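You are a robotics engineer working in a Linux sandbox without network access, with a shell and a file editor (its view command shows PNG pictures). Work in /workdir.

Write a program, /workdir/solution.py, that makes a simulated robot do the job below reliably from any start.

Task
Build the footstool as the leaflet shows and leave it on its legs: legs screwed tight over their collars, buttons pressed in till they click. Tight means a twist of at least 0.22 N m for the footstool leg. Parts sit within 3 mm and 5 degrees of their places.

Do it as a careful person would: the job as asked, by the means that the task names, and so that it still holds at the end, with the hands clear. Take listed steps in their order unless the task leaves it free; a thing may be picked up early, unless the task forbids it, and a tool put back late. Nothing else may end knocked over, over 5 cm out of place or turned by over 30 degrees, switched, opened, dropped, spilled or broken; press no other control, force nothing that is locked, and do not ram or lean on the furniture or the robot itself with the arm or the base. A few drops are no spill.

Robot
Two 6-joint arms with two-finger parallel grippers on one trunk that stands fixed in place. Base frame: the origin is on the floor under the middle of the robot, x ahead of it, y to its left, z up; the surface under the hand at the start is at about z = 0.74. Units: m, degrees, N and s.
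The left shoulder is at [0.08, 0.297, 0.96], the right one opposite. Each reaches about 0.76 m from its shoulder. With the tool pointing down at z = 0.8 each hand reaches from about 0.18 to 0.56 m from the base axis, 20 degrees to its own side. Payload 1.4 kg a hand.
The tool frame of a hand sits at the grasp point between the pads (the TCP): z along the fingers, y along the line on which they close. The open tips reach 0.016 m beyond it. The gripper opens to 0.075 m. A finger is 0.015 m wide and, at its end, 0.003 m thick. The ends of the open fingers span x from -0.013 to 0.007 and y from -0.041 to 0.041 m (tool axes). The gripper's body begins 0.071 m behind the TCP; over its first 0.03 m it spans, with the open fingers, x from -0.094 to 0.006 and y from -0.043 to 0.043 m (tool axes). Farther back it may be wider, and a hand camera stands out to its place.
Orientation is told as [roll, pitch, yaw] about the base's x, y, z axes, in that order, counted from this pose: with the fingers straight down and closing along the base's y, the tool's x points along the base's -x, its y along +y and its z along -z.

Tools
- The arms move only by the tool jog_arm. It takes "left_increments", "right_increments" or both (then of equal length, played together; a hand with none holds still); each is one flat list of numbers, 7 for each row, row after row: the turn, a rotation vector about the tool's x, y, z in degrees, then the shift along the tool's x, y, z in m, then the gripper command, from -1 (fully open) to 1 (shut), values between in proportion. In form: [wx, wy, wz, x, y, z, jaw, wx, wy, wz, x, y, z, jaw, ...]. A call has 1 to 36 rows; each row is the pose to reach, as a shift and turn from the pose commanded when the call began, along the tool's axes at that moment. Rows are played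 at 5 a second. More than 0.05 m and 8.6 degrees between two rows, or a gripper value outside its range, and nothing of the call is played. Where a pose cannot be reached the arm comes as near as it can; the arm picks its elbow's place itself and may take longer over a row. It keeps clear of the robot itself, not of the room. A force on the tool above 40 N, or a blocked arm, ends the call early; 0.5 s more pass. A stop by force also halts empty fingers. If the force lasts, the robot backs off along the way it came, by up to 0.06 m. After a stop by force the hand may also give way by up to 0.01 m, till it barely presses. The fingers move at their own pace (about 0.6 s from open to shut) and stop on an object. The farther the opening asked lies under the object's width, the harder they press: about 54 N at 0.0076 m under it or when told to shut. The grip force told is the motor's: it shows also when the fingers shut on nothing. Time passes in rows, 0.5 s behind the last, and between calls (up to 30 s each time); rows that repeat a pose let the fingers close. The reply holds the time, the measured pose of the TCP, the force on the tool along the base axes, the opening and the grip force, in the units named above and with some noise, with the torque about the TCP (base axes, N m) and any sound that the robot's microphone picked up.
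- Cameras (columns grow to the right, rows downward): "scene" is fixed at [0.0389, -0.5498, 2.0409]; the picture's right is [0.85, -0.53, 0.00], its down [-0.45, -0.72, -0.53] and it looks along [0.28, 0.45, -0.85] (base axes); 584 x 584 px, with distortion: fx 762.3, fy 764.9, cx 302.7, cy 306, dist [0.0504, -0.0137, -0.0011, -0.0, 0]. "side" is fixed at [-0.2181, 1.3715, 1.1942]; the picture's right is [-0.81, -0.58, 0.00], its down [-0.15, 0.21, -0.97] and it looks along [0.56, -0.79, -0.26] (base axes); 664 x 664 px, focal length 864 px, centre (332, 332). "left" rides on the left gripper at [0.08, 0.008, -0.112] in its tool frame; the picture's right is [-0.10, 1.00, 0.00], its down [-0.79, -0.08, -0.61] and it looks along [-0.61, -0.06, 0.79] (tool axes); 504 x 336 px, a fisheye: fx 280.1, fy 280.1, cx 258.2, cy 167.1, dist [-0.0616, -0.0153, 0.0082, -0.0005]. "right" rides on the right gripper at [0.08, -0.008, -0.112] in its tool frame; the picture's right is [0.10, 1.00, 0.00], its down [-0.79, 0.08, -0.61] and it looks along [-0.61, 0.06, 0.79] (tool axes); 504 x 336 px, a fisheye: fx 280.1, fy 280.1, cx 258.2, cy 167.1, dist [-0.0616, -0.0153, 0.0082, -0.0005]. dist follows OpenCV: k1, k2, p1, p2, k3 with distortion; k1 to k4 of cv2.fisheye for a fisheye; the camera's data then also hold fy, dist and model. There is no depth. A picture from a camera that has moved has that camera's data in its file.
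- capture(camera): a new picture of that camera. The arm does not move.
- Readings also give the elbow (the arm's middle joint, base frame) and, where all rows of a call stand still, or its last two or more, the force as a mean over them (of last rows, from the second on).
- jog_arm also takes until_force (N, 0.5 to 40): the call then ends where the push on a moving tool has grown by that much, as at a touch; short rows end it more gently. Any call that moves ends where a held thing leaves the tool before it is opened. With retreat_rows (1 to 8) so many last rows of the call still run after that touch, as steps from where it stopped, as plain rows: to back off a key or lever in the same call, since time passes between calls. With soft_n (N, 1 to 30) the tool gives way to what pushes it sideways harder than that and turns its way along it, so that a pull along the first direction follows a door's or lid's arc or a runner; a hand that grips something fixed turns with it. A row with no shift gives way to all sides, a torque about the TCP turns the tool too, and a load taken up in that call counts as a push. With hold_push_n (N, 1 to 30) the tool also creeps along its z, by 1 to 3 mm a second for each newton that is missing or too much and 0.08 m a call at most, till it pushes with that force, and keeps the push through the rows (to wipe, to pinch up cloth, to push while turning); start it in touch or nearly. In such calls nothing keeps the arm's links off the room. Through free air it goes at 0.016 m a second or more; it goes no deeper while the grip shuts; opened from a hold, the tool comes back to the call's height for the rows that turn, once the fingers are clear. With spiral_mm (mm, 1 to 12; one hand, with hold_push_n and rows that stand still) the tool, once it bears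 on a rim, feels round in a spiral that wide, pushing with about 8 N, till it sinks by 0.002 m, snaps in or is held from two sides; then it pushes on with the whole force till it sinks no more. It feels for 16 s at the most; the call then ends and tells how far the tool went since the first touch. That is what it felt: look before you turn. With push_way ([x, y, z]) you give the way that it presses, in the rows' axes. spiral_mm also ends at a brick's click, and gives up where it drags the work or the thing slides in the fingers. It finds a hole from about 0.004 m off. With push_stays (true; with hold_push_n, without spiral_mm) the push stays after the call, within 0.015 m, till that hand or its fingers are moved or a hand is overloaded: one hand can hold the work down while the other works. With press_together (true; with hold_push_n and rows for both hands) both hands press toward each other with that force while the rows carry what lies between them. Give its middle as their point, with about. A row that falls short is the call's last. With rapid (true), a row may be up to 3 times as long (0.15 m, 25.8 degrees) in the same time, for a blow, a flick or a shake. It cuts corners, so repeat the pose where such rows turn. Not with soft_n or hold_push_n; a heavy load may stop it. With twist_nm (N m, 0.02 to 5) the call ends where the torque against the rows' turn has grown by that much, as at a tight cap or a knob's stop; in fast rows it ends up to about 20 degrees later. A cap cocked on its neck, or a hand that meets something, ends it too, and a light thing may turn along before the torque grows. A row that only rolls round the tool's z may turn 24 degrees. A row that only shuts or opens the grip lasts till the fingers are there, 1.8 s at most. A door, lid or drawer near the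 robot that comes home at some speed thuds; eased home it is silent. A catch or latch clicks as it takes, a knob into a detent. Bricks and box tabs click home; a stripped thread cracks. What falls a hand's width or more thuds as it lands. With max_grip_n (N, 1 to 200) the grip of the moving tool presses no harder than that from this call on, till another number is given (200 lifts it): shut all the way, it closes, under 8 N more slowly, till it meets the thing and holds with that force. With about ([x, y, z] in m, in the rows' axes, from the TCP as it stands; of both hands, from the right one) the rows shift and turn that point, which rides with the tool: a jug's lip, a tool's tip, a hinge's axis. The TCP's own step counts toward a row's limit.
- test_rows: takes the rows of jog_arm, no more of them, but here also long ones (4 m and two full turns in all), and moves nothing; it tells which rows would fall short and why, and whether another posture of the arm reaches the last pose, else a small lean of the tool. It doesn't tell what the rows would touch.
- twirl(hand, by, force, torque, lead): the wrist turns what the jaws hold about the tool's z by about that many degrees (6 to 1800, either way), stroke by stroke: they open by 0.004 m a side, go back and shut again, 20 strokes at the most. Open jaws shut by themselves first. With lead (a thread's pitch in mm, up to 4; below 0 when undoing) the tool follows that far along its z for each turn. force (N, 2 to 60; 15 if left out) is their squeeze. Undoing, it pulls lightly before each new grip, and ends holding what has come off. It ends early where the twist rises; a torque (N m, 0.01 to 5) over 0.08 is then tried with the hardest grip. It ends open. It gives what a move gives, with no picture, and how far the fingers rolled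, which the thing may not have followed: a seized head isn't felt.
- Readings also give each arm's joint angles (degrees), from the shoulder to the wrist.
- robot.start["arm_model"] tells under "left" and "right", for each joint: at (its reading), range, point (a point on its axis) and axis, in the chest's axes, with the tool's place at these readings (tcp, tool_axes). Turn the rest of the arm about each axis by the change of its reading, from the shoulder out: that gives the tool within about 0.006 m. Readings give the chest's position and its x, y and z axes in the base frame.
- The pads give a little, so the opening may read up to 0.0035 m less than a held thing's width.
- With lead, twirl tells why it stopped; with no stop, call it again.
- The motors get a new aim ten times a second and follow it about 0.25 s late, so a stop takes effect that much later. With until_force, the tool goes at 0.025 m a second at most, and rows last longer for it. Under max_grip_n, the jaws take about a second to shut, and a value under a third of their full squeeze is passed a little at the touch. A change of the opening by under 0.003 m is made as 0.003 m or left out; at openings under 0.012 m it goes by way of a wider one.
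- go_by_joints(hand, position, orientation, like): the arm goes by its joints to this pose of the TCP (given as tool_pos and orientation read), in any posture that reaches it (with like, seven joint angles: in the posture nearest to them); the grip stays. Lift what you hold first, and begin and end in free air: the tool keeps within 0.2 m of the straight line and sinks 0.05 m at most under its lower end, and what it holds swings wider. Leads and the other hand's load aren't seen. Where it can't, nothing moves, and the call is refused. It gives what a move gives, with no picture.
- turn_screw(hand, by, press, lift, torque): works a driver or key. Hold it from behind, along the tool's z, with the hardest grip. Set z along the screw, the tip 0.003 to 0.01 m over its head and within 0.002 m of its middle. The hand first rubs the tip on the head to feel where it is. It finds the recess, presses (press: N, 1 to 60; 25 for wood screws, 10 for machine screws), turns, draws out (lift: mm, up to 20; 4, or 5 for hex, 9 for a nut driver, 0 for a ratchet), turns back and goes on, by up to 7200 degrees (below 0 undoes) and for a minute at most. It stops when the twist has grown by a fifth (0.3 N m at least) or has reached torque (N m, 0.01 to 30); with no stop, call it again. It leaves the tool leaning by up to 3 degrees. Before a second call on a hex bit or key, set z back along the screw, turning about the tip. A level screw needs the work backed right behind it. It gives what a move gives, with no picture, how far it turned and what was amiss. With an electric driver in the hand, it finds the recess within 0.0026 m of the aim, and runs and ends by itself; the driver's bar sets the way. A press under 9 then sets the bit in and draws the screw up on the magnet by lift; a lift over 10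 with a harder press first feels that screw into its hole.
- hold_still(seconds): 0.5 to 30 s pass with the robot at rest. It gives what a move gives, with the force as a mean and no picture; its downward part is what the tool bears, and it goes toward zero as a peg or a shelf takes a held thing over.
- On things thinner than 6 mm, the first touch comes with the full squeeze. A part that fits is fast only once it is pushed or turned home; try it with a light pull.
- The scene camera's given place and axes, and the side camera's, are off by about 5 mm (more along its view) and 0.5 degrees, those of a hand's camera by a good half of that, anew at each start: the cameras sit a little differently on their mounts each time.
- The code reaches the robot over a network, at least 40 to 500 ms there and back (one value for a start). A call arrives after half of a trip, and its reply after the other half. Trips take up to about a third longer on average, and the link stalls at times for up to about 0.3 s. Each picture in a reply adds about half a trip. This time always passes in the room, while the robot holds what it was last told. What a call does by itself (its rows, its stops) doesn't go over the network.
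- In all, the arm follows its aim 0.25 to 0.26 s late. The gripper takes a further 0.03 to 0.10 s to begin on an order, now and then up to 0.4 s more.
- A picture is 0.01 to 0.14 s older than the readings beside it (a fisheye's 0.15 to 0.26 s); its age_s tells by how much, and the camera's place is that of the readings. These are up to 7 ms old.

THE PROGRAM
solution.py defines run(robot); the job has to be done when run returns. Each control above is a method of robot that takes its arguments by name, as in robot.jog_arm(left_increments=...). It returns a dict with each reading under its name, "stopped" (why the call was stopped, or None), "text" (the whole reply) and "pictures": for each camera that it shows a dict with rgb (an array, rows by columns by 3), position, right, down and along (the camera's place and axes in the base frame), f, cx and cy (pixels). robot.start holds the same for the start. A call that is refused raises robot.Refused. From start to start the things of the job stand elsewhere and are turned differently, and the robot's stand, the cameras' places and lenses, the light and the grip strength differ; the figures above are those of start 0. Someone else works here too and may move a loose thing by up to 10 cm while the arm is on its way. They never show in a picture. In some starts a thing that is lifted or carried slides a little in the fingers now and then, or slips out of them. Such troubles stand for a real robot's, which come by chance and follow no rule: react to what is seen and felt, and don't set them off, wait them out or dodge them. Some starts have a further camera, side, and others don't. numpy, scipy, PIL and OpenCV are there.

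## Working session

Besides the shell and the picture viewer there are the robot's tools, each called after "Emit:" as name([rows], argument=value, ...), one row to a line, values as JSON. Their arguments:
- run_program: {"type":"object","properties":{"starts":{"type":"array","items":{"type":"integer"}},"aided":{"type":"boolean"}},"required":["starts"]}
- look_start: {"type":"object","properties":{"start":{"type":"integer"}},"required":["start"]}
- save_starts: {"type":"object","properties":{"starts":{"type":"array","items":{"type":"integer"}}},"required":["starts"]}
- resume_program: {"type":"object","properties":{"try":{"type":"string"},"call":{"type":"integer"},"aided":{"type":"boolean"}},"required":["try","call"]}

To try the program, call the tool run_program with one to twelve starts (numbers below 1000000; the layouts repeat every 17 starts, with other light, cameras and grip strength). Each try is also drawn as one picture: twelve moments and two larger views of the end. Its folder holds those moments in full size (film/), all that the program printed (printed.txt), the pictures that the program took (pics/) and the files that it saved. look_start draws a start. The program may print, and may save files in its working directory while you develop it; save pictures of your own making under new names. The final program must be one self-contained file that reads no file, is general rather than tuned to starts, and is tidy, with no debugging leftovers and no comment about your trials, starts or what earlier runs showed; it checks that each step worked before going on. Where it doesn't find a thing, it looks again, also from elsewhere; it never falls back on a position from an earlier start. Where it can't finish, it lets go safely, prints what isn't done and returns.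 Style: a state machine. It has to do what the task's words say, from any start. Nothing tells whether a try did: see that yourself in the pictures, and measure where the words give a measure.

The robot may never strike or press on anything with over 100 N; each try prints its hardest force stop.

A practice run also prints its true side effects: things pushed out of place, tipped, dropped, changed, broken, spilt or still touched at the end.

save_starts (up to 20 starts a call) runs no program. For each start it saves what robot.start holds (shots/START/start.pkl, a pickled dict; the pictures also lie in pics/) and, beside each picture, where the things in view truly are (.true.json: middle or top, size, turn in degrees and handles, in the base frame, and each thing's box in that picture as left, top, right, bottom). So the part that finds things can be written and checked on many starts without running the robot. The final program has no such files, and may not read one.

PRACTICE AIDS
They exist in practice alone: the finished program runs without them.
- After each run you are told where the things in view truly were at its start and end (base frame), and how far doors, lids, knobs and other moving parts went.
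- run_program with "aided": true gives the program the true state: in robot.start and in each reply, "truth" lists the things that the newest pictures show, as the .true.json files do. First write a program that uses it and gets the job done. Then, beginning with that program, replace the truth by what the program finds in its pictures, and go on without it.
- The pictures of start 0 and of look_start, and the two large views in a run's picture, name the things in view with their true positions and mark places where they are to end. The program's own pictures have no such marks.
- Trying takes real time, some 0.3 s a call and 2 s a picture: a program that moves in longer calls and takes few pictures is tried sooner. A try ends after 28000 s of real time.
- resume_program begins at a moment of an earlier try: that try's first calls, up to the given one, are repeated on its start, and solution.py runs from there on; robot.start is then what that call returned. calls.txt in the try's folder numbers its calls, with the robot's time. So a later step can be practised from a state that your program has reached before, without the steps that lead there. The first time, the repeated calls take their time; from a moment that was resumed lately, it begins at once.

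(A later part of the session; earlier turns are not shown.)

```bash
cd /workdir; cat dev/src/60_handle.py | sed -n 1,300p
```

```text
# ---------------------------------------------------------------- taking hold and letting go

TIP = 19 * DEG


def tipping(shape, T, back, angle=TIP):
    """The motion that raises a resting part on the side that lies this way, while its far edge stays down."""
    R = Rotation.from_rotvec(angle * cross(back, Z).reshape(-1, 3)).as_matrix().reshape(back.shape + (3,))
    corners = carry(T, shape.corners)
    heel = corners[(R[..., 2, :] @ corners.T).argmin(-1)]
    return pose(heel * [1, 1, 0] + corners[:, 2].min() * Z - (R @ heel[..., None])[..., 0], R)


class Grasp(NamedTuple):
    """Poses of a hand in a part's frame: before it shuts, once it is shut, and where it comes from and goes back to.
    Where the part reaches up to the wrist, the last joint has to stay turned to one side (+1 or -1)."""
    open: np.ndarray
    shut: np.ndarray
    entry: np.ndarray
    side: int = 0

    def at(self, T):
        return Grasp(T @ self.open, T @ self.shut, T @ self.entry, self.side + 0 * (T @ self.open)[..., 0, 0])

    def pick(self, index):
        return Grasp(*(hands[index] for hands in self))

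    @property
    def back(self):
        return unit((self.entry - self.open)[..., :3, 3])


class Grasps:
    """The ways to hold a kind of part: a row for each way, a column for each like turn of the part."""

    def __init__(self, shape, turns, opening, squeeze, mass, lift, centre=np.zeros(3)):
        self.shape, self.turns, self.opening, self.squeeze = shape, pose(R=turns), opening, squeeze
        self.weight, self.lift, self.centre = -9.81 * mass * Z, lift, centre
        self.all = Grasp(*np.zeros((3, 0, len(turns), 4, 4)), np.zeros((0, len(turns))))
        self.widths = self.costs = self.fitting_costs = np.zeros(0)
        self.bulky = shape in (STOOL, PAD)

    def add(self, grasp, width, cost, fitting_cost=0.0):
        self.all = Grasp(*(np.vstack([old, [new]]) for old, new in zip(self.all, grasp.at(self.turns))))
        self.widths, self.costs = np.r_[self.widths, width], np.r_[self.costs, cost]
        self.fitting_costs = np.r_[self.fitting_costs, fitting_cost]

    def nip(self, width, level, pitches, by_tips=True, at=np.eye(4), skew=0.0, cost=0.0, fitting_cost=0.0, side=0):
        """Nip at a level, or with the fingers' lowest corner on it, tilted about the closing line."""
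        for pitch in np.array(pitches) * DEG:
            rise = by_tips * 0.007 * (np.cos(pitch) + abs(np.sin(pitch)))
            T = pose((level + rise) * Z - ry(pitch) @ NIP, ry(pitch))
            entry = at @ shifted(T, self.lift * Z)
            self.add(Grasp(at @ pose(R=rz(skew)) @ T, at @ T, entry, side), width, cost + pitch ** 2 + max(pitch, 0),
                     fitting_cost + 4 * ramp(abs(pitch), 28 * DEG, 55 * DEG))
        return self

    def placed(self, grasp, T):
        """A grasp's poses with the part at this pose. Small parts, however they lie, are taken from above."""
        hands = grasp.at(T)
        if self.shape is STOOL:
            steeper = tipping(STOOL, T, hands.back) @ hands.entry
            return hands._replace(entry=pose(hands.entry[..., :3, 3], steeper[..., :3, :3]))
        return hands if self.bulky else hands._replace(entry=shifted(hands.open, self.lift * Z))

    def stages(self, grasp, T, aim):
        """The hand's poses, empty and laden, where the part is to be "taken" from a pose, or "put" or "fitted" there."""
        hands = self.placed(grasp, T)
        empty = hands.open if aim == "taken" or aim == "put" and self.shape is PAD else hands.shut
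        laden, entries = hands.shut, [hands.entry]
        if self.bulky and aim != "fitted":
            laden = tipping(self.shape, T, hands.back) @ laden
            if self.shape is PAD:
                entries = [shifted(hands.entry, up * Z) for up in (4 * MM, 0.04, 0.08)]
            elif aim == "put":
                empty = tipping(self.shape, T, hands.back, TIP / 2) @ empty
        return [shifted(empty, 4 * MM * Z), *entries], [shifted(laden, up * Z) for up in (4 * MM, 0.035)]

    def strain(self, arm, grasp, empty, laden):
        """A cost for stages near the joints' limits; infinite out of reach."""
        centres = (inv(grasp.shut) @ np.r_[self.centre, 1])[..., :3]
        others = [stiff(arm, T) for T in empty[1:]] + [stiff(arm, T, self.weight, centres) for T in laden[1 - self.bulky:]]
        wrist = np.any(grasp.side) and grasp.side * (grasp.side * 52 * DEG - arm.reach(laden[0])[..., 5]) > 0
        return stiff(arm, empty[0]) + np.max(others, 0) + np.where(wrist, np.inf, 0)

    def cramped(self, space, grasp, T, aim):
        """A cost for grasps that come near the joints' limits or other things; infinite if they are barred."""
        empty, laden = self.stages(grasp, T, aim)
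        costs = self.strain(space.arm, grasp, empty, laden) + 20 * empty[0][..., 2, 1] ** 2 * (not self.bulky)
        if self.shape is PAD and aim == "fitted":  # It may sag in the fingers, which the wrist has to make up for.
            sagged = [laden[0] @ pose(R=turn(axis, angle)) for axis in (0, 2) for angle in both(4 * DEG)]
            costs += np.minimum(np.max([stiff(space.arm, hand) for hand in sagged], 0), 5)
        for stage in empty + laden * self.bulky:
            some = np.isfinite(costs)
            room = space.room(space.arm.reach(stage[some]), self.opening, load=False)
            costs[some] += np.where(room > 1.5 * MM, 4 * ramp(room, 5 * MM, 0), np.inf)
        return costs


def rail_grasps(shape):
    """The frame is held across a long rail, from below. Between its legs the hand has little play;
    then the rail may also be held from its outer edge or its top."""
    grasps = Grasps(shape, END_FOR_END, 0.06, 200, *((0.68, 0.04) if shape is FRAME else (1.1, 0.05, -0.022 * Z)))
    for R in END_FOR_END:
        below = pose(0.08 * Y, rx(np.pi) @ R)
        if shape is FRAME:
            grasps.nip(0.04, -0.0105, PITCHES[:-3], at=below)
        else:
            for side in (1, -1):
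                for pitch, aside in ((10, -0.018), (15, -0.03)):
                    grasps.nip(0.04, -0.0105, [pitch], at=below @ pose(aside * X), cost=-40 * aside, side=side)
            grasps.nip(0.025, -0.034, PITCHES[:-2], at=pose(0.1 * Y, rx(-np.pi / 2) @ R))
            grasps.nip(0.04, -0.016, PITCHES[:-2], at=pose(0.08 * Y, R))
    return grasps


def slat_grasps():
    """A slat is held across its width. Fingers that come askew turn it straight as they shut."""
    grasps = Grasps(SLAT, END_FOR_END, 0.07, 200, 0.04, 0.04)
    for along, skew, _ in grid([-0.06, -0.03, 0, 0.03, 0.06], [-32, 0, 32], [0]):
        grasps.nip(0.04, -0.004, PITCHES, at=pose(along * Y, rz(np.pi / 2)), skew=skew * DEG,
                   cost=(along / 0.04) ** 2 + (skew / 20) ** 2)
    return grasps


def edge_grasps(depth):
    """The pad is held by an edge, with one finger slid this deep into the gap that its dowels leave."""
    def hand(pitch, slant, roll, aside, opening, level):
        R = ry(pitch * DEG) @ rx(slant * DEG) @ rz(roll * DEG)
        tips = grid(both(0.007), [(opening / 2 + 0.003) * np.sign(roll)], [-0.016]) @ R.T
        return pose([depth, aside, level] - np.r_[tips[:, :2].mean(0), tips[:, 2].min()], R)

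    grasps = Grasps(PAD, END_FOR_END, OPEN, 200, 0.5, depth + 0.028)
    for side, asides, cost in ((pose(-0.1495 * X), [-0.06, 0, 0.06], 1.0),
                               (pose(-0.11 * Y, rz(np.pi / 2)), [-0.1, -0.06, 0, 0.06, 0.1], 0.0)):
        for slant, roll, aside in grid(np.arange(-50, 51, 10), both(90), asides):
            for pitch, steep in ((-71, 0), (-65, 3)):
                T = hand(pitch, slant, roll, aside, OPEN, -0.0315)
                grasp = Grasp(T, hand(-90, slant, roll, aside, 0.045, -0.0255), shifted(T, -grasps.lift * X))
                grasps.add(grasp.at(side), 0.0455, cost + steep + (slant / 40) ** 2 + (aside / 0.065) ** 2)
    return grasps


PITCHES = (40, 30, 20, 10, 0, -10, -20, -28, -35, -40, -44, -48, -52)
GRASPS = {grasps.shape: grasps for grasps in (
    Grasps(COLLAR, ALL_ROUND, 0.056, 30, 0.05, 0.035).nip(0.042, -0.0027, PITCHES),
    Grasps(BUTTON, ALL_ROUND, 0.04, 25, 0.005, 0.035).nip(0.026, -0.005, PITCHES + (-56,))
    .nip(0.026, 0, (-110, -90, -70, 70, 90, 110), False, fitting_cost=np.inf)
    .nip(0.026, -0.0027, (40, 20, 0, -20, -40, -48), at=pose(R=rx(np.pi)), cost=1, fitting_cost=np.inf),
    Grasps(LEG, ALL_ROUND, 0.047, 30, 0.07, 0.05).nip(0.032, 0.003, PITCHES, False)
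    .nip(0.0275, 0.045, (0, -20, -40, -52, -60, -68, -75, -82), False, cost=0.3, fitting_cost=np.inf)
    .nip(0.032, 0.003, (-125, -105, -87, -68, 55, 70, 87, 105, 125), False, cost=0.3, fitting_cost=np.inf),
    slat_grasps(), rail_grasps(FRAME), rail_grasps(STOOL), edge_grasps(0.021))}
IN_HAND = np.r_[1.5 * MM, 0.7 * MM, 1.5 * MM, 1.2 * DEG, 3 * DEG, 1.2 * DEG]
RELAY_COST = 1.5


class Move(NamedTuple):
    """A part is taken by a hand with a grasp; if it has to be passed on, it is put down at a stop."""
    cost: float
    part: Part = None
    arm: Arm = None
    grasp: Grasp = None
    width: float = None
    stop: np.ndarray = None


def least(costs):
    return min(grasps.min() for grasps in costs.values())


def cheapest(moves):
    return min(moves, key=lambda move: move.cost, default=Move(np.inf))


class Handler(Scout):
    """Picks parts up, passes them from hand to hand by way of the table, and puts them in place."""

    def holds(self, part, T, aim="taken", among=None, but=()):
        """For each arm, the cost of each grasp of the part, were it at this pose; infinite where among is."""
        grasps, costs = GRASPS[part.shape], {}
        for arm in self.arms:
            space = Space(self.world, arm, [part, *but] + self.world.of(SLAT) * (part.shape is PAD), alone=True)
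            own = grasps.costs / 2 + (grasps.fitting_costs if aim == "fitted" else 0)
            rows = np.isfinite(own if among is None else own + among[arm].min(1))
            costs[arm] = np.full(grasps.all.open.shape[:2], np.inf)
            if rows.any():
                costs[arm][rows] = own[rows, None] + grasps.cramped(space, grasps.all.pick(rows), T, aim)
        return costs

    def fits(self, part, T):
        return self.holds(part, shifted(T, 0.024 * Z * (part.shape is PAD)), "fitted")

    def link(self, part, start, end):
        """The best move between two poses, given the costs of the grasps at each."""
        moves, grasps = [], GRASPS[part.shape]
        for arm in self.arms:
            costs = start[arm] + end[arm].min(1)[:, None]
            costs = costs + part.mishaps * self.dice.uniform(0.5, 1.5, costs.shape)
            best = np.unravel_index(costs.argmin(), costs.shape)
            moves.append(Move(costs[best], part, arm, grasps.all.pick(best), grasps.widths[best[0]]))
        return cheapest(moves)

    def free_spots(self, part, arms, shunned=(), size=None):
        """Poses in which the part could stand on the table, the roomiest and handiest for these arms first."""
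        world = self.world
        spots = CHART[::5, ::5].reshape(-1, 3) + 0.008 * Z
        spots = spots[world.table.distance(spots) < -0.035]
        size = size or norm(part.shape.corners[:, :2]).max()
        costs = 0.5 * norm(spots - part.place) + ramp(world.table.distance(spots), -0.09, -0.035)
        for shape, T in [*world.bodies(part), *world.fixtures, *shunned]:
            height = carry(T, shape.corners)[:, 2].max() - TABLE
            room = prism(carry(T, shape.corners), 0, 2).distance(spots) - size
            costs += np.where(room > 0.016, 1.5 * ramp(room, 0.045 + 0.4 * min(height, 0.15), 0.01), np.inf)
        for arm in arms:
            out = norm((spots - ROOT[arm.side])[:, :2])
            costs += np.where(out < 0.67, 3 * ramp(out, 0.42, 0.67) ** 2 + 2 * ramp(out, 0.28, 0.18), np.inf)
        for _ in range(30):
            if not np.isfinite(costs.min()):
                return
            spot = spots[costs.argmin()]
            costs[norm(spots - spot) < 0.04] = np.inf
            yield pose([*spot[:2], TABLE - part.shape.corners[:, 2].min()], rz(heading(part.pose)))

    def relays(self, part, start, spots, end):
        """Moves that leave a part at one of these spots, fit to be taken on. A button would topple, so it is laid down."""
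        for spot in spots if np.isfinite(least(start) + least(end)) else ():
            moves = []
            for stop in shifted(TOPPLED.poses, [*spot[:2, 3], TABLE]) if part.shape is BUTTON else [spot]:
                move = self.link(part, start, self.holds(part, stop, "put", start))
                if np.isfinite(move.cost):
                    onward = self.link(part, self.holds(part, stop, among=end), end)
                    moves.append(move._replace(cost=move.cost + RELAY_COST + onward.cost, stop=stop))
            if np.isfinite(cheapest(moves).cost):
                yield cheapest(moves)

    def plan(self, part, goal):
        """The next move that takes the part toward a pose, directly if that can be done."""
        start, end = self.holds(part, part.pose), self.fits(part, goal)
        moves = [self.link(part, start, end)]
        giver, taker = (min(self.arms, key=lambda arm: costs[arm].min()) for costs in (start, end))
        if moves[0].cost > start[giver].min() + end[taker].min() + RELAY_COST + 1 + part.mishaps:
            moves += islice(self.relays(part, start, self.free_spots(part, {giver, taker}), end), 3)
        if cheapest(moves).cost > 18 and lean(part.pose) > 20 * DEG and np.isfinite(start[giver].min()):
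            moves.append(self.tumble(part, giver, start))
        if cheapest(moves).cost == np.inf > least(end):
            moves += islice(self.relays(part, start, self.free_spots(part, [giver]), start), 1)
        return cheapest(moves)

    def tumble(self, part, arm, start):
        """A move that stands a fallen part up, or lays it so that it can be stood up, or at least more nearly."""
        moves, grasps = [], GRASPS[part.shape]
        for spot in islice(self.free_spots(part, [arm], size=part.shape.radius), 0, 12, 3):
            standing = self.holds(part, spot, "put")
            moves.append(self.link(part, start, standing)._replace(stop=spot))
            for lie in (lie for lie in LIES if lie.shape is part.shape and 0 < lie.tilt < 100):
                for stop in shifted(grasps.turns[::4] @ lie.poses[0], [*spot[:2, 3], TABLE]):
                    move = self.link(part, start, self.holds(part, stop, "put", start))
                    if np.isfinite(move.cost):
                        onward = self.link(part, self.holds(part, stop, among=standing), standing).cost
                        moves.append(move._replace(cost=move.cost + min(onward + 2, 10 + 4 * lean(stop)), stop=stop))
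        move = cheapest(moves)
        return move._replace(cost=move.cost + 4)

    def fetch(self, parts, goal):
        """Get one of these parts into a hand that can take it to the goal. Gives that arm."""
        for _ in range(6):
            parts = sorted(parts, key=lambda part: norm(part.place - goal[:3, 3]) + 0.2 * part.mishaps)
            move = Move(np.inf)
            for part in parts:
                move = cheapest([move, self.plan(part, goal)])
                if move.cost < 7:
                    break
            if move.cost > 7 and self.make_room(move.part or parts[0]) or move.cost == np.inf and self.drag(parts[0]):
                continue
            if not np.isfinite(move.cost):
                break
            print("fetch", move.part, move.arm.side, "cost %.1f" % move.cost, "pitch %.0f" % (lean(move.grasp.open) / DEG), move.stop is not None and move.stop[:3, 3])  # DEV
            self.pick(move)
            if move.stop is None:
                return move.arm
            self.put_down(move.arm, move.stop)
            parts = [move.part]
        raise Trouble(f"no hand can bring the {parts[0]} to its place")

    def shift(self, move):
        print("shift", move.part, move.arm.side, "cost %.1f" % move.cost, "pitch %.0f" % (lean(move.grasp.open) / DEG), move.stop[:3, 3], "%.0f" % (heading(move.stop) / DEG))  # DEV
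        self.pick(move)
        self.put_down(move.arm, move.stop)

    def make_room(self, part):
        """Move a loose neighbour away if it badly hinders the best grasp of a part. Tells whether it did."""
        small = [other for other in self.world.parts
                 if other is not part and other.bearer is None and other.shape.radius < 0.1]
        free = self.holds(part, part.pose, but=small)
        if not least(free) + 2.5 < least(self.holds(part, part.pose)) + part.mishaps:
            return False
        move = self.link(part, free, free)
```

```bash
cd /workdir; cat dev/src/60_handle.py | sed -n 300,560p
```

```text
        move = self.link(part, free, free)
        middles, radii = arm_balls(move.arm, move.arm.reach(part.pose @ move.grasp.open)[None], OPEN)
        rooms = {other: room_around(middles, radii, [(other.shape, other.pose)])[0] for other in small}
        shunned = [obstacle(prism(middles[0, :-LINK_COUNT], 0, 1))]
        return any(rooms[other] < 0.015 and self.put_aside(other, shunned) for other in sorted(small, key=rooms.get))

    def put_aside(self, part, shunned):
        """Move a part to a free spot outside the shunned bodies. Tells whether that could be done."""
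        start = self.holds(part, part.pose)
        arm = min(self.arms, key=lambda arm: start[arm].min())
        move = next(self.relays(part, start, self.free_spots(part, [arm], shunned), start), None)
        if move:
            self.shift(move)
        return bool(move)

    def drag(self, part):
        """Bear on a part that no hand can grasp and draw it to where one can. Tells whether that was called for."""
        if least(self.holds(part, part.pose)) < np.inf:
            return False
        R = np.vstack([ALL_ROUND @ ry(pitch) @ rz(roll)
                       for pitch, roll, _ in grid([40, 25, 0, -25, -50, -62, -70], [-90, 0, 90], [0]) * DEG])
        top, options = np.r_[part.place[:2], carry(part.pose, part.shape.corners)[:, 2].max()], []
        for way in np.vstack([length * ALL_ROUND[::2] @ X for length in (0.045, 0.07, 0.12)]):
            path = carry(part.pose, part.shape.skin) + np.linspace(0.3, 1, 6)[:, None, None] * way + 3 * MM * Z
            if room_around(path, np.zeros(1), self.world.bodies(part)).min() < MM:
                continue
            onward = least(self.holds(part, shifted(part.pose, way))) + 15 * norm(way)
            hands = pose(top - 6 * MM * unit(way) + 0.016 * R[:, :, 2], R)
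            for arm in self.arms * bool(onward < np.inf and self.world.table.distance(part.place + way) < -0.03):
                space, costs = Space(self.world, arm, [part], alone=True), onward + lean(hands)
                for T in (hands, shifted(hands, way / 2), shifted(hands, way), shifted(hands, 0.015 * Z)):
                    costs = costs + np.where(space.room(arm.reach(T), 0.0) > 4 * MM, stiff(arm, T), np.inf)
                options.append((costs.min(), arm, shifted(hands[costs.argmin()], -part.place), way))
        cost, arm, hand, way = min(options, key=lambda option: option[0], default=[np.inf] * 4)
        if cost == np.inf:
            return False
        print("drag", part, arm.side, "cost %.1f pitch %.0f" % (cost, lean(hand) / DEG), way)  # DEV
        self.travel(arm, Space(self.world, arm).way_off(shifted(hand, part.place + 0.01 * Z), 0.03, OPEN / 2), OPEN / 2)
        self.make_sure(arm, part)
        arm.glide(shifted(hand, part.place + 8 * MM * Z), 0.006, jaw=0.0)
        arm.settle(shifted(hand, part.place + 8 * MM * Z), 1.5 * MM)
        arm.burden_at = NIP
        for T in (shifted(hand, part.place - MM * Z), shifted(hand, part.place - MM * Z + way)):
            arm.glide(T, 0.004, burden=3 * Z, free=False, partly=True)
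        arm.glide(shifted(arm.pose, 0.015 * Z), burden=np.zeros(3), partly=True)
        self.world.put(part, None, shifted(part.pose, way), 2 * RESTING)
        self.rise(arm, 0.03)
        arm.grip(OPEN / 2)
        self.make_sure(arm, part)
        return True

    def pick(self, move):
        """Look at the part from close by, go to it, shut the fingers on it and lift it."""
        world, arm, part, grasps = self.world, move.arm, move.part, GRASPS[move.part.shape]
        part.mishaps += 1
        hands = grasps.placed(move.grasp, part.pose)
        self.travel(arm, shifted(hands.entry, 0.012 * (1 - hands.back[2]) * Z), grasps.opening)
        self.make_sure(arm, part)
        self.close_in(arm, part.pose @ move.grasp.open, (grasps.lift - 0.022) * hands.back, 5 * MM * (part.shape is PAD))
        if part.shape is BUTTON and self.look(arm, part):
            arm.nudge(NIP, carry(part.pose @ move.grasp.open, NIP), MM)
        arm.move, arm.origin, arm.heard = move, part.pose, []
        if part.shape is PAD:
            self.scoop(move, hands.back)
        arm.grip(0, max_grip_n=grasps.squeeze)
        print("grip", arm.opening, arm.reply[arm.side + "_grip_force"])  # DEV
        if abs(arm.opening + 1.5 * MM - move.width) > 4.5 * MM:
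            world.put(part, None, arm.origin, RESTING)
            raise Trouble(f"the fingers missed the {part}")
        if np.allclose(move.grasp.open, move.grasp.shut):
            T = shifted(part.pose, -(inv(arm.pose) @ part.pose @ move.grasp.shut)[1, 3] * arm.pose[:3, 1])
        else:
            T = arm.pose @ inv(move.grasp.shut)
        world.put(part, arm, T, IN_HAND * (2.5 if part.shape is PAD else 1))
        arm.held, arm.burden_at = part, carry(part.local, grasps.centre)
        self.bear(arm, 0.8 * grasps.weight)
        arm.glide(shifted(arm.pose, 0.035 * Z), 0.012 * arm.pace(), burden=grasps.weight, partly=True)
        print("lifted", gap(arm.origin, part.pose) / U6, arm.force, arm.sag / DEG)  # DEV
        self.check_hold(arm)
        print("seen", gap(arm.origin, part.pose) / U6)  # DEV
        part.mishaps -= 1

    def bear(self, arm, burden):
        """Take up a weight or give it up, little by little, without moving."""
        rows = int(norm(burden - arm.burden) / 1.5)
        if rows:
            arm.follow([arm.posture] * rows, burden=burden, free=False, rest=0)

    def scoop(self, move, back):
        """With one finger under the pad's edge, tip the pad until it lies flat on that finger."""
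        move.arm.burden_at = NIP
        move.part.local = tipping(PAD, move.part.pose, back) @ move.part.pose
        T = shifted(move.part.pose @ move.grasp.shut, -0.014 * Z - 0.008 * back)
        move.arm.glide(T, 0.006, burden=0.45 * GRASPS[PAD].weight, free=False, partly=True)

    def close_in(self, arm, T, off, bearing):
        """Take the open fingers to a grasp, taking aim once more this far short of it. They may bear on the table."""
        arm.glide(shifted(T, off))
        if unit(off)[2] > 0.7:
            arm.nudge(NIP, carry(T, NIP), 1.5 * MM)
        else:
            arm.settle(shifted(T, off), 1.5 * MM)
        if bearing:
            self.lower(arm, bearing)
        arm.glide(shifted(arm.pose, arm.miss(T) @ unit(off) * unit(off) - bearing * Z), 0.008, free=False)
        if norm(arm.miss(T) @ T[:3, :3] * [1, 0.5, 1]) > 2 * MM:
            arm.glide(shifted(T, -bearing * Z), free=False)
        print("grasp miss", arm.miss(T) / MM)  # DEV

    def see_hold(self, arm, *others):
        """See how the part sits in the fingers, where it may have slid. Tells whether that could be seen."""
        part, world = arm.held, self.world
        if part.shape.taper:
            low, high, wide, narrow = part.shape.taper
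            slid = np.interp(arm.opening / 2, [narrow, wide], [high, low]) - carry(inv(part.local), NIP)[2]
            if slid > 0.008:
                part.local = part.local @ pose(-slid * Z)
                world.doubt(part, 4 * SLID)
        self.look(arm, part, *others)
        match = self.view.seen.get(part, 0.6 if part in self.view.missed else 1)
        if match < 0.8:
            swung = arm.pose @ pose(NIP, ry(np.array([0, -14, 14, -30, 30]) * DEG)) @ shifted(part.local, -NIP)
            sunk = np.arange(0, min(0.045, part.shape.radius), 0.008)
            guesses = np.vstack([shifted(swung, -by * Z) for by in sunk])
            world.find_again(self.view, part, guesses, 3 * SLID, match + 0.1)
            print("slid", match, self.view.seen.get(part), gap(inv(arm.move.grasp.shut), part.local) / U6, arm.opening)  # DEV
        return part not in self.view.missed

    def check_hold(self, arm, *bearer):
        """Make sure that the part is still held well, and that its bearer-to-be is there."""
        part = arm.held
        for _ in range(2):
            if self.see_hold(arm, *bearer) and all(self.view.seen.keys() & {one, *self.world.family(one)} for one in bearer):
                if bearer and norm(carry(inv(part.local), NIP) - carry(arm.move.grasp.shut, NIP)) > 0.022:
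                    raise Trouble(f"the {part} has slid far in the fingers")
                return
        raise Trouble(f"the {part} or its place is not seen as expected")

    def present_grasp(self, arm):
        return arm.move.grasp.at(inv(arm.move.grasp.shut @ arm.held.local))

    def best_turn(self, arm, T, aim="fitted"):
        """Of the poses in which the held part looks as at this one, the one that the hand reaches best."""
        part, grasps = arm.held, GRASPS[arm.held.shape]
        present, planned = self.present_grasp(arm), arm.move.grasp
        for grasp in [present] + [planned] * bool(norm(gap(present.shut, planned.shut)[3:]) < 8 * DEG):
            turned = grasp.at(grasps.turns)
            costs = grasps.cramped(Space(self.world, arm, alone=True), turned, T, aim)
            costs += 0.1 * np.nan_to_num(np.abs(arm.reach(T @ turned.shut) - arm.posture)[:, 5])
            if np.isfinite(costs.min()):
                return T @ grasps.turns[costs.argmin()]
        raise Trouble(f"as it sits in the hand, the {part} cannot be brought to {np.round(T[:3, 3], 3)}")

    def put_down(self, arm, T):
        """Stand the held part on the table. A hand that holds it from one side lets the far side touch first."""
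        part, T = arm.held, self.best_turn(arm, T, "put")
        back = GRASPS[part.shape].placed(self.present_grasp(arm), T).back
        landing = tipping(part.shape, T, back) @ T
        self.travel(arm, shifted(landing, 0.03 * Z) @ inv(part.local))
        seen = self.see_hold(arm)
        if seen:
            above = shifted(landing, (0.008 + 0.04 * part.shape.radius) * Z)
            arm.glide(above @ inv(part.local), 0.012 * arm.pace(), partly=True)
        height = np.inf
        while 1.5 * MM < part.place[2] - landing[2, 3] < height - 2.5 * MM:
            height = part.place[2] - landing[2, 3]
            self.lower(arm, min(height + MM, 0.012))
        print("put down", gap(landing, part.pose) / U6, arm.force)  # DEV
        if seen and part.place[2] - landing[2, 3] > 0.011 + 0.01 * part.mishaps:
            self.last_known.append(T[:3, 3] * [1, 1, 0] + TABLE * Z)
            raise Trouble(f"something lies in the way of the {part}")
        T = moved(T, gap(landing, part.pose) * [1, 1, 0, 0, 0, 1])
        if GRASPS[part.shape].bulky:
            self.let_down(arm, T, back)
        else:
            self.release(arm, None, T, TOPPLED.spread if lean(T) > 20 * DEG else RESTING)

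    def let_down(self, arm, T, back):
        """Tip a bulky part into its resting pose as far as the hand can go along, and let it sink the rest."""
        part, grasps = arm.held, GRASPS[arm.held.shape]
        hands = grasps.placed(self.present_grasp(arm), T)
        self.bear(arm, 0.3 * grasps.weight)
        arc = arm.reach(np.array([tipping(part.shape, T, back, angle) for angle in np.linspace(TIP, 0, 14)]) @ hands.shut)
        count = int(np.cumprod(Space(self.world, arm).room(arc, grasps.opening, load=False) > 0).sum())
        arm.follow([arm.posture, *arc[1:count]], burden=np.zeros(3), free=False)
        print("let down", count, gap(T, part.pose) / U6, arm.force)  # DEV
        arm.held = None
        self.world.put(part, None, T, RESTING * [2, 2, 2, 1, 1, 1])
        for opening in np.linspace(arm.opening, grasps.opening, 4)[1:]:
            arm.grip(opening)
        arm.glide(shifted(arm.pose, arm.miss(hands.open)), 0.005, free=False, partly=True)
        arm.glide(shifted(arm.pose, 0.025 * back), 0.008, free=False, partly=True)
        arm.glide(hands.entry, 0.008, free=False, partly=True)
        self.make_sure(arm, part)
        print("released", gap(T, part.pose) / U6, true_button(arm))  # DEV

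    def hover(self, arm, bearer, seat, height):
        """Bring the held part's lowest point exactly over its seat, going by what the camera shows."""
        part = arm.held
        T = shifted(bearer.pose @ seat, height * Z) @ inv(part.local)
        arm.glide(T, 0.006)
        arm.settle(T, point=carry(part.local, part.shape.foot))
        self.check_hold(arm, bearer)
        print("in hand", part.local[:3, 3] / MM, "lean %.1f" % (lean(part.pose) / DEG), gap(bearer.pose @ seat, part.pose)[:3] / MM, true_button(arm))  # DEV
        arm.nudge(carry(part.local, part.shape.foot), carry(bearer.pose @ seat, part.shape.foot))

    def lower(self, arm, by):
        arm.glide(shifted(arm.pose, -by * Z), 0.003, free=False, partly=True)

    def feel_in(self, arm, T, rim):
        """Bear lightly on the rim and rub across the hole till the part sinks. Tells whether it has."""
        part = arm.held
        goal = carry(T, part.shape.foot) + (rim - 6 * MM) * Z
        self.lower(arm, carry(part.pose, part.shape.foot)[2] - goal[2])
        beyond, last = 0.0, np.zeros(3)
        for strokes_left in range(7)[::-1]:
            way = goal - carry(part.pose, part.shape.foot)
            print("  feel", -way / MM, arm.force, true_button(arm))  # DEV
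            beyond = min(beyond + 2.5 * MM, 0.011) if norm(way - last) < 1.5 * MM else 5 * MM
            if way[2] > -2.5 * MM or norm(way[:2]) > 0.012 or not strokes_left:
                return way[2] > -2.5 * MM and norm(way[:2]) < 5 * MM
            ahead, last = unit((way + self.dice.normal(0, 0.4 * MM, 3)) * [1, 1, 0]), way
            stroke = np.arange(0, norm(way[:2]) + beyond, 1.5 * MM)[:, None] * ahead + way * Z
            arm.follow(arm.reach(shifted(arm.pose, stroke)), free=False)

    def insert(self, arm, bearer, seat, rim, rest=0.0):
        """Lower the held part past a rim this high over its seat, down to where it comes to rest."""
        part = arm.held
        seat = inv(bearer.pose) @ self.best_turn(arm, bearer.pose @ seat)
        self.travel(arm, shifted(bearer.pose @ seat, (rim + 0.02) * Z) @ inv(part.local))
        self.check_hold(arm, bearer)
        for _ in range(4):
            self.hover(arm, bearer, seat, rim + 3.5 * MM)
            sunk = self.feel_in(arm, bearer.pose @ seat, rim)
            self.world.doubt(bearer.bearer or bearer, 0.5 * NUDGED)
            if sunk:
                self.lower(arm, part.place[2] - (bearer.pose @ seat)[2, 3] - rest)
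                print("lowered", gap(bearer.pose @ seat, part.pose) / U6, arm.force, true_button(arm))  # DEV
                if part.place[2] - (bearer.pose @ seat)[2, 3] < rim - 4.5 * MM:
                    return shifted(bearer.pose @ seat, rest * Z)
            self.world.doubt(part, SLID)
            arm.glide(shifted(arm.pose, 0.01 * Z))
        raise Trouble(f"the {part} does not go in")

    def release(self, arm, bearer, T, spread):
        """Open the fingers and draw them off; the part stays at this pose, give or take."""
        self.bear(arm, np.zeros(3))
        arm.follow([arm.posture], burden=np.zeros(3), free=False, rest=0)
        part, arm.held = arm.held, None
        self.world.put(part, bearer, T, spread)
        arm.grip(arm.opening + 0.014)
        self.rise(arm, GRASPS[part.shape].lift)
        if not self.look(arm, part) or bearer and norm((part.place - T[:3, 3])[:2]) > 3.5 * MM:
            self.lose(part)
            raise Trouble(f"the {part} did not stay where it was put")
        print("released", gap(T, part.pose) / U6, true_button(arm))  # DEV
```

```bash
cd /workdir; cat dev/src/90_job.py; cat dev/src/30_world.py
```

```text
# ---------------------------------------------------------------- the job

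class Job(Handler):
    """The state machine. Each state does one step, checks it, and names the state that comes next."""

    PATIENCE = 8

    def run(self, state="survey"):
        setbacks = 0
        while state != "done":
            checkpoint(self, state)  # DEV
            try:
                if setbacks:
                    self.recover()
                if state != "survey":
                    self.take_stock()
                state, setbacks = getattr(self, "state_" + state)(), 0
            except (Trouble, self.arms[0].robot.Refused) as trouble:
                print(f"{state}: {trouble}")
                setbacks += 1
                if setbacks > self.PATIENCE:
                    return

    @property
    def frame(self):
        return self.loose(next(shape for shape in (FRAME, STOOL, FOOTSTOOL) if self.world.kit[shape]))[0]

    def loose(self, shape):
        """The parts of a shape that are still to be fitted; they are searched for if none is known."""
        if all(part.bearer for part in self.world.of(shape)):
            self.search(shape)
        parts = [part for part in self.world.of(shape) if part.bearer is None]
        if not parts:
            raise Trouble(f"no further {shape.name} is to be seen")
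        return parts

    def fitted(self, shape):
        return [part for part in self.world.of(shape) if isinstance(part.bearer, Part)]

    def open_seat(self, shape, bearer):
        """The farthest seat for this shape that is still empty."""
        empty = [seat for seat in SEATS[shape]
                 if all(norm(part.local[:3, 3] - seat[:3, 3]) > 0.02 for part in self.fitted(shape))]
        return max(empty, default=None,
                   key=lambda seat: min(norm((bearer.pose @ seat)[:3, 3] - root) for root in ROOT.values()))

    def recover(self):
        """Empty the hands and draw them off."""
        for arm in self.arms:
            part = arm.held
            if part and arm.opening < 0.012:
                arm.held, arm.burden = None, np.zeros(3)
                self.lose(part)
            elif part:
                part.mishaps += 1
                self.rise(arm, 0.02)
                self.put_back(arm)
            if Space(self.world, arm).room(arm.posture[None], arm.opening)[0] < 0.015:
                arm.follow([arm.posture], burden=np.zeros(3), free=False, rest=0)
                arm.grip(max(arm.jaw, arm.opening + 0.01))
                self.rise(arm, 0.05)

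    def put_back(self, arm):
        """Put the held part down on a free spot, or else where it was taken from."""
        spots = [*self.free_spots(arm.held, [arm])] if arm.held.shape.radius < 0.1 else []
        for spot in spots + [arm.origin]:
            try:
                self.best_turn(arm, spot)
            except Trouble:
                continue
            break
        self.put_down(arm, spot)

    def take_stock(self):
        """Find again whatever has not been where it was expected."""
        for part in [part for part in self.world.parts if part.misses > 1 and part.bearer is None]:
            self.lose(part)
        if self.last_known:
            self.search(*KIT)

    def state_survey(self):
        self.survey()
        self.loose(FRAME)
        return "clear_bench"

    def state_clear_bench(self):
        """Make room round the frame: the slats wait on the pad, the buttons farther off."""
        world, frame, pad = self.world, self.frame, self.loose(PAD)[0]
        bench = [obstacle(cone(-1, 1, 0.24, 0.24, frame.place))]
        for button in world.of(BUTTON):
            on_collar = any(norm((button.place - collar.place)[:2]) < 0.036 for collar in world.of(COLLAR))
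            if (on_collar or norm(button.place - frame.place) < 0.24) and self.put_aside(button, bench):
                return "clear_bench"
        for slat in world.of(SLAT):
            if slat.place[2] < pad.place[2] and (self.lay_on(pad, slat) or self.drag(slat)):
                return "clear_bench"
        return "collars"

    def lay_on(self, pad, slat):
        """Lay a slat on the pad, well away from the frame. Tells whether that could be done."""
        start, moves = self.holds(slat, slat.pose), []
        lengthwise = pose(grid([-0.05, 0, 0.05], [-0.075, 0, 0.075], [0.028]), rz(np.pi / 2))
        for stop in pad.pose @ np.vstack([lengthwise, pose(grid(np.linspace(-0.1, 0.1, 6), [0], [0.028]))]):
            if room_around(carry(stop, SLAT.skin)[None], np.zeros(1), self.world.bodies(pad, slat))[0] > 0.03:
                move = self.link(slat, start, self.holds(slat, stop, "put", start))
                crowding = 5 * ramp(norm(stop[:3, 3] - self.frame.place), 0.38, 0.2)
                moves.append(move._replace(cost=move.cost + crowding, stop=stop))
        move = cheapest(moves)
        if np.isfinite(move.cost):
            self.shift(move)
        return np.isfinite(move.cost)

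    def state_collars(self):
        frame = self.frame
        seat = self.open_seat(COLLAR, frame)
        if seat is None:
            return "draw_near"
        arm = self.fetch(self.loose(COLLAR), frame.pose @ seat)
        self.release(arm, frame, self.insert(arm, frame, seat, 0.0195), SEATED)
        return "collars"

    def state_draw_near(self):
        move = Siting(self, self.frame).for_screwing()
        if move:
            self.shift(move)
        return "clear_bench" if move else "legs"

    def state_legs(self):
        frame = self.frame
        for leg in self.fitted(LEG):
            if not leg.fast:
                Screwing(self, leg).run()
                return "legs"
        seat = self.open_seat(LEG, frame)
        if seat is None:
            self.world.unite(frame, STOOL)
            return "turn_over"
        arm = self.fetch(self.loose(LEG), frame.pose @ seat)
        self.release(arm, frame, self.insert(arm, frame, seat, 0.012, 4.5 * MM), SEATED)
        return "legs"

    def state_turn_over(self):
        siting, upright = Siting(self, self.frame), lean(self.frame.pose) < 3 * DEG
        move = siting.on_its_legs()
        if upright and not move:
            print("rest", siting.rest_of_job(self.frame.pose), np.diff(siting.detail, prepend=0))  # DEV
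            return "slats"
        move = move or Siting(self, self.frame).on_its_side()
        if not move:
            raise Trouble("there is no room to turn the stool over")
        self.shift(move)
        return "turn_over"

    def state_slats(self):
        stool = self.frame
        seat = self.open_seat(SLAT, stool)
        if seat is None:
            return "pad"
        arm = self.fetch(self.loose(SLAT), stool.pose @ seat)
        self.release(arm, stool, self.insert(arm, stool, seat, 0.012), SEATED)
        return "slats"

    def state_pad(self):
        stool = self.frame
        arm = self.fetch(self.loose(PAD), stool.pose @ SEATS[PAD][0])
        pad = arm.held
        Padding(self, arm, stool).run()
        self.world.unite(pad, FOOTSTOOL)
        return "buttons"

    def state_buttons(self):
        stool = self.frame
        for button in self.fitted(BUTTON):
            if not button.fast:
                self.thumb(button)
                return "buttons"
        seat = self.open_seat(BUTTON, stool)
        if seat is None:
            return "stand_back"
        arm = self.fetch(self.loose(BUTTON), stool.pose @ seat)
        button, T = arm.held, self.insert(arm, stool, seat, 0.011)
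        arm.grip(0, max_grip_n=200)
        button.fast = self.press(arm, carry(button.local, -0.008 * Z), [10])
        if not button.fast and button.place[2] > T[2, 3] + 5 * MM:
            raise Trouble(f"the {button} stands beside its hole")
        self.release(arm, stool, T, SEATED * [1, 1, 2, 3, 3, 1])
        return "buttons"

    def press(self, arm, point, forces):
        """Bear down at a point of the hand, harder and harder till there is a click. Tells whether there was."""
        T, arm.burden_at = arm.pose, point
        for force in forces:
            if not arm.clicked():
                arm.follow([arm.reach(T)] * 2, burden=force * Z, free=False)
                print("  press", force, arm.miss(T) / MM, arm.force, true_button(arm))  # DEV
        arm.follow([arm.reach(T)] * 2, burden=np.zeros(3), free=False, rest=0)
        return arm.clicked()

    def thumb(self, button):
        """Press a button that stands in its hole home with the shut fingertips."""
        R = np.vstack([ALL_ROUND @ ry(pitch * DEG) for pitch in PITCHES])
        hands = pose(button.place + 0.011 * Z - R @ NIP, R)
        costs = {arm: stiff(arm, shifted(hands, 0.03 * Z)) + stiff(arm, hands) + lean(hands) for arm in self.arms}
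        arm = min(self.arms, key=lambda arm: costs[arm].min())
        hand = inv(button.pose) @ hands[costs[arm].argmin()]
        self.travel(arm, shifted(button.pose @ hand, 0.03 * Z), 0.0)
        if not self.look(arm, button):
            self.lose(button)
            raise Trouble(f"the {button} is not in its hole")
        arm.glide(shifted(button.pose @ hand, 5 * MM * Z))
        arm.nudge(NIP, button.place, MM)
        arm.heard = []
        self.lower(arm, 7 * MM)
        button.mishaps += 1
        button.fast = self.press(arm, NIP - 0.007 * Z, (10, 16, 22, 27)) or button.mishaps > 1
        self.rise(arm, 0.03)

    def state_stand_back(self):
        for arm in self.arms:
            self.park(arm)
        return "done"


def run(robot):
    Job(robot).run()


# ---------------------------------------------------------------- what is known of the table

# The kinds of things, in the order in which a picture is searched for them, and how many there are at first.
KIT = {FRAME: 1, STOOL: 0, FOOTSTOOL: 0, RACK: 1, SLAT: 2, PAD: 1, LEG: 4, BUTTON: 8, COLLAR: 4}
RESTING = np.r_[4 * MM, 4 * MM, 0.25 * MM, 0.12 * DEG, 0.12 * DEG, 3 * DEG]
SEATED = np.r_[[0.6 * MM] * 3, [0.6 * DEG] * 3]
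END_FOR_END = rz(np.array([0, np.pi]))


class World:
    """The parts, where they are believed to be, and how sure that is."""

    def __init__(self, arms):
        self.arms, self.parts, self.belief = arms, [], Belief()
        self.table, self.kit, self.stranded = None, dict(KIT), []
        self.fixtures = [(PLATFORM, np.eye(4))]

    def enter(self, errors):
        """Start an arm's estimate: amid its room, the fingertips lie near where they are read."""
        self.belief.forget(errors, errors.spread)
        middle = np.array([0.42, 0.26 * SIDE[errors.side], 0.88])
        posture = inverse(errors.side, pose(middle)), np.zeros(6)
        H = self.belief.effects([(errors, errors.hand_effects(middle, *posture)[:3])])
        self.belief.update(H / (2 * MM), (middle - errors.hand(*posture)[:3, 3]) / (2 * MM))

    def add(self, shape, T, spread=RESTING):
        """Enter a part. If it is one that was lost from sight, what it bore comes back with it."""
        part = Part(shape, T)
        self.parts.append(part)
        self.belief.forget(part, spread)
        for rider in [rider for rider in self.stranded if rider.bearer.shape is shape]:
            part.local = T @ pose(R=END_FOR_END[int(T[:3, 0] @ rider.bearer.pose[:3, 0] < 0)])
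            rider.bearer = part
            self.stranded.remove(rider)
            self.parts.append(rider)
            self.belief.forget(rider, SEATED)
        return part

    def remove(self, gone):
        self.parts = [part for part in self.parts if part not in gone]
        self.belief.drop(gone)

    def lose(self, part):
        self.stranded += self.family(part)
        self.remove([part] + self.family(part))

    def unite(self, part, shape):
        """From now on a part and all that it is joined to count as one, of this shape."""
        pieces = [part.bearer or part] + self.family(part.bearer or part)
        for piece in pieces:
            self.kit[piece.shape] -= 1
        self.put(part, None, part.pose, SEATED)
        self.remove(set(pieces) - {part})
        part.shape = shape
        self.kit[shape] += 1

    def doubt(self, part, spread):
        """The part may have shifted and turned by this much: along the base's axes, or a hand's and about its nip."""
        held = part.bearer in self.arms
        A = lever(part.local[:3, 3] - NIP) if held else np.kron(np.eye(2), part.base()[:3, :3].T)
        self.belief.blur(part, A @ np.diag(spread ** 2) @ A.T)

    def of(self, shape):
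        return [part for part in self.parts if part.shape is shape]

    def missing(self, shape):
        return self.kit[shape] - sum(part.shape is shape for part in self.parts + self.stranded)

    def bodies(self, *but):
        return [(part.shape, part.pose) for part in self.parts if part not in but]

    def family(self, item):
        """The parts that a hand or a part bears, and those that they bear."""
        borne = [part for part in self.parts if part.bearer is item]
        return borne + [more for part in borne for more in self.family(part)]

    def put(self, part, bearer, T, spread):
        """From now on the part is at this pose, give or take, and goes along with its bearer."""
        part.bearer = bearer
        part.local = inv(part.base()) @ T
        self.belief.forget(part, np.zeros(6))
        self.doubt(part, spread)

    def effects(self, item, point):
        """How the values of the belief move a part or a hand, as a twist about a point."""
        if item is None:
            return []
        if isinstance(item, Arm):
            return [(item.errors, item.errors.hand_effects(point, item.q, item.slack, item.load_torques()))]
        own = lever(point - item.place) @ np.kron(np.eye(2), item.base()[:3, :3])
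        return [(item, own)] + self.effects(item.bearer, point)

    def seen_from(self, view, part):
        own = (view.arm.errors, -lever(part.place - view.pose[:3, 3]) @ view.effects)
        return self.belief.effects([own] + self.effects(part, part.place))

    def observe(self, view):
        """Correct the belief by a picture, and note in the view which parts it shows and which it should."""
        self.belief.enter_posture(view)
        view.traces = {}  # DEV
        for part in sorted(self.parts, key=lambda part: (part.bearer in self.arms, list(KIT).index(part.shape))):
            self.match(view, part)

    def find_again(self, view, part, guesses, spread, least=0.7):
        """Look for a part at each of these poses, give or take. Tells whether it is at one of them."""
        others, best = self.bodies(part, *self.family(part)) + self.fixtures, None
        for T in guesses:
            trace = Trace(view, part.shape, T, others)
            if trace.share > 0.3 and trace.fit(np.diag(spread ** 2)) and trace.match > (best.match if best else least):
                best = trace
        if best:
            self.put(part, part.bearer, moved(best.start, best.twist), spread)
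        return bool(best) and self.match(view, part)

    def covers_hole(self, view, button):
        """Whether the picture shows that the hole under a button is covered."""
        pad = button.bearer
        off, covered = eyelet(view, pad.pose, np.r_[button.local[:2, 3], PAD_HALF]) if pad in view.seen else (None, False)
        if covered:
            button.misses, view.seen[button] = 0, 1.0
        elif off is not None:
            button.misses += 1
            view.missed.add(button)
        return covered

    def match(self, view, part):
        """Correct the belief by one part's outline, if the picture shows it about where it is expected."""
        view.locate()
        distance = norm(part.place - view.pose[:3, 3]) - part.shape.radius
        if distance > 0.55:
            return False
        if part.shape is BUTTON and isinstance(part.bearer, Part):
            return self.covers_hole(view, part)
        large = part.shape.radius > 0.1
        trace = Trace(view, part.shape, part.pose, self.bodies(part) + self.fixtures)
        if trace.contour.sum() < 8 or trace.share < 0.3 and not large:
            return False
        H = self.seen_from(view, part)
        spread = H @ self.belief.P @ H.T
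        view.traces[part] = trace  # DEV
        trace.ok = False  # DEV
        if trace.fit(2 * spread):
            S = trace.rows @ spread @ trace.rows.T + np.eye(6)
            trace.surprise = trace.misfit @ np.linalg.solve(S, trace.misfit)
            if trace.surprise < 60:
                self.belief.update(trace.rows @ H, trace.misfit)
                view.locate()
                part.misses = 0
                view.seen[part] = trace.match
                view.missed.discard(part)
                trace.ok = True  # DEV
                return True
        view.missed.add(part)
        part.misses += bool(trace.share > (0.3 if large else 0.7) and distance < 0.36 and trace.bare > 0.4)
        return False
```

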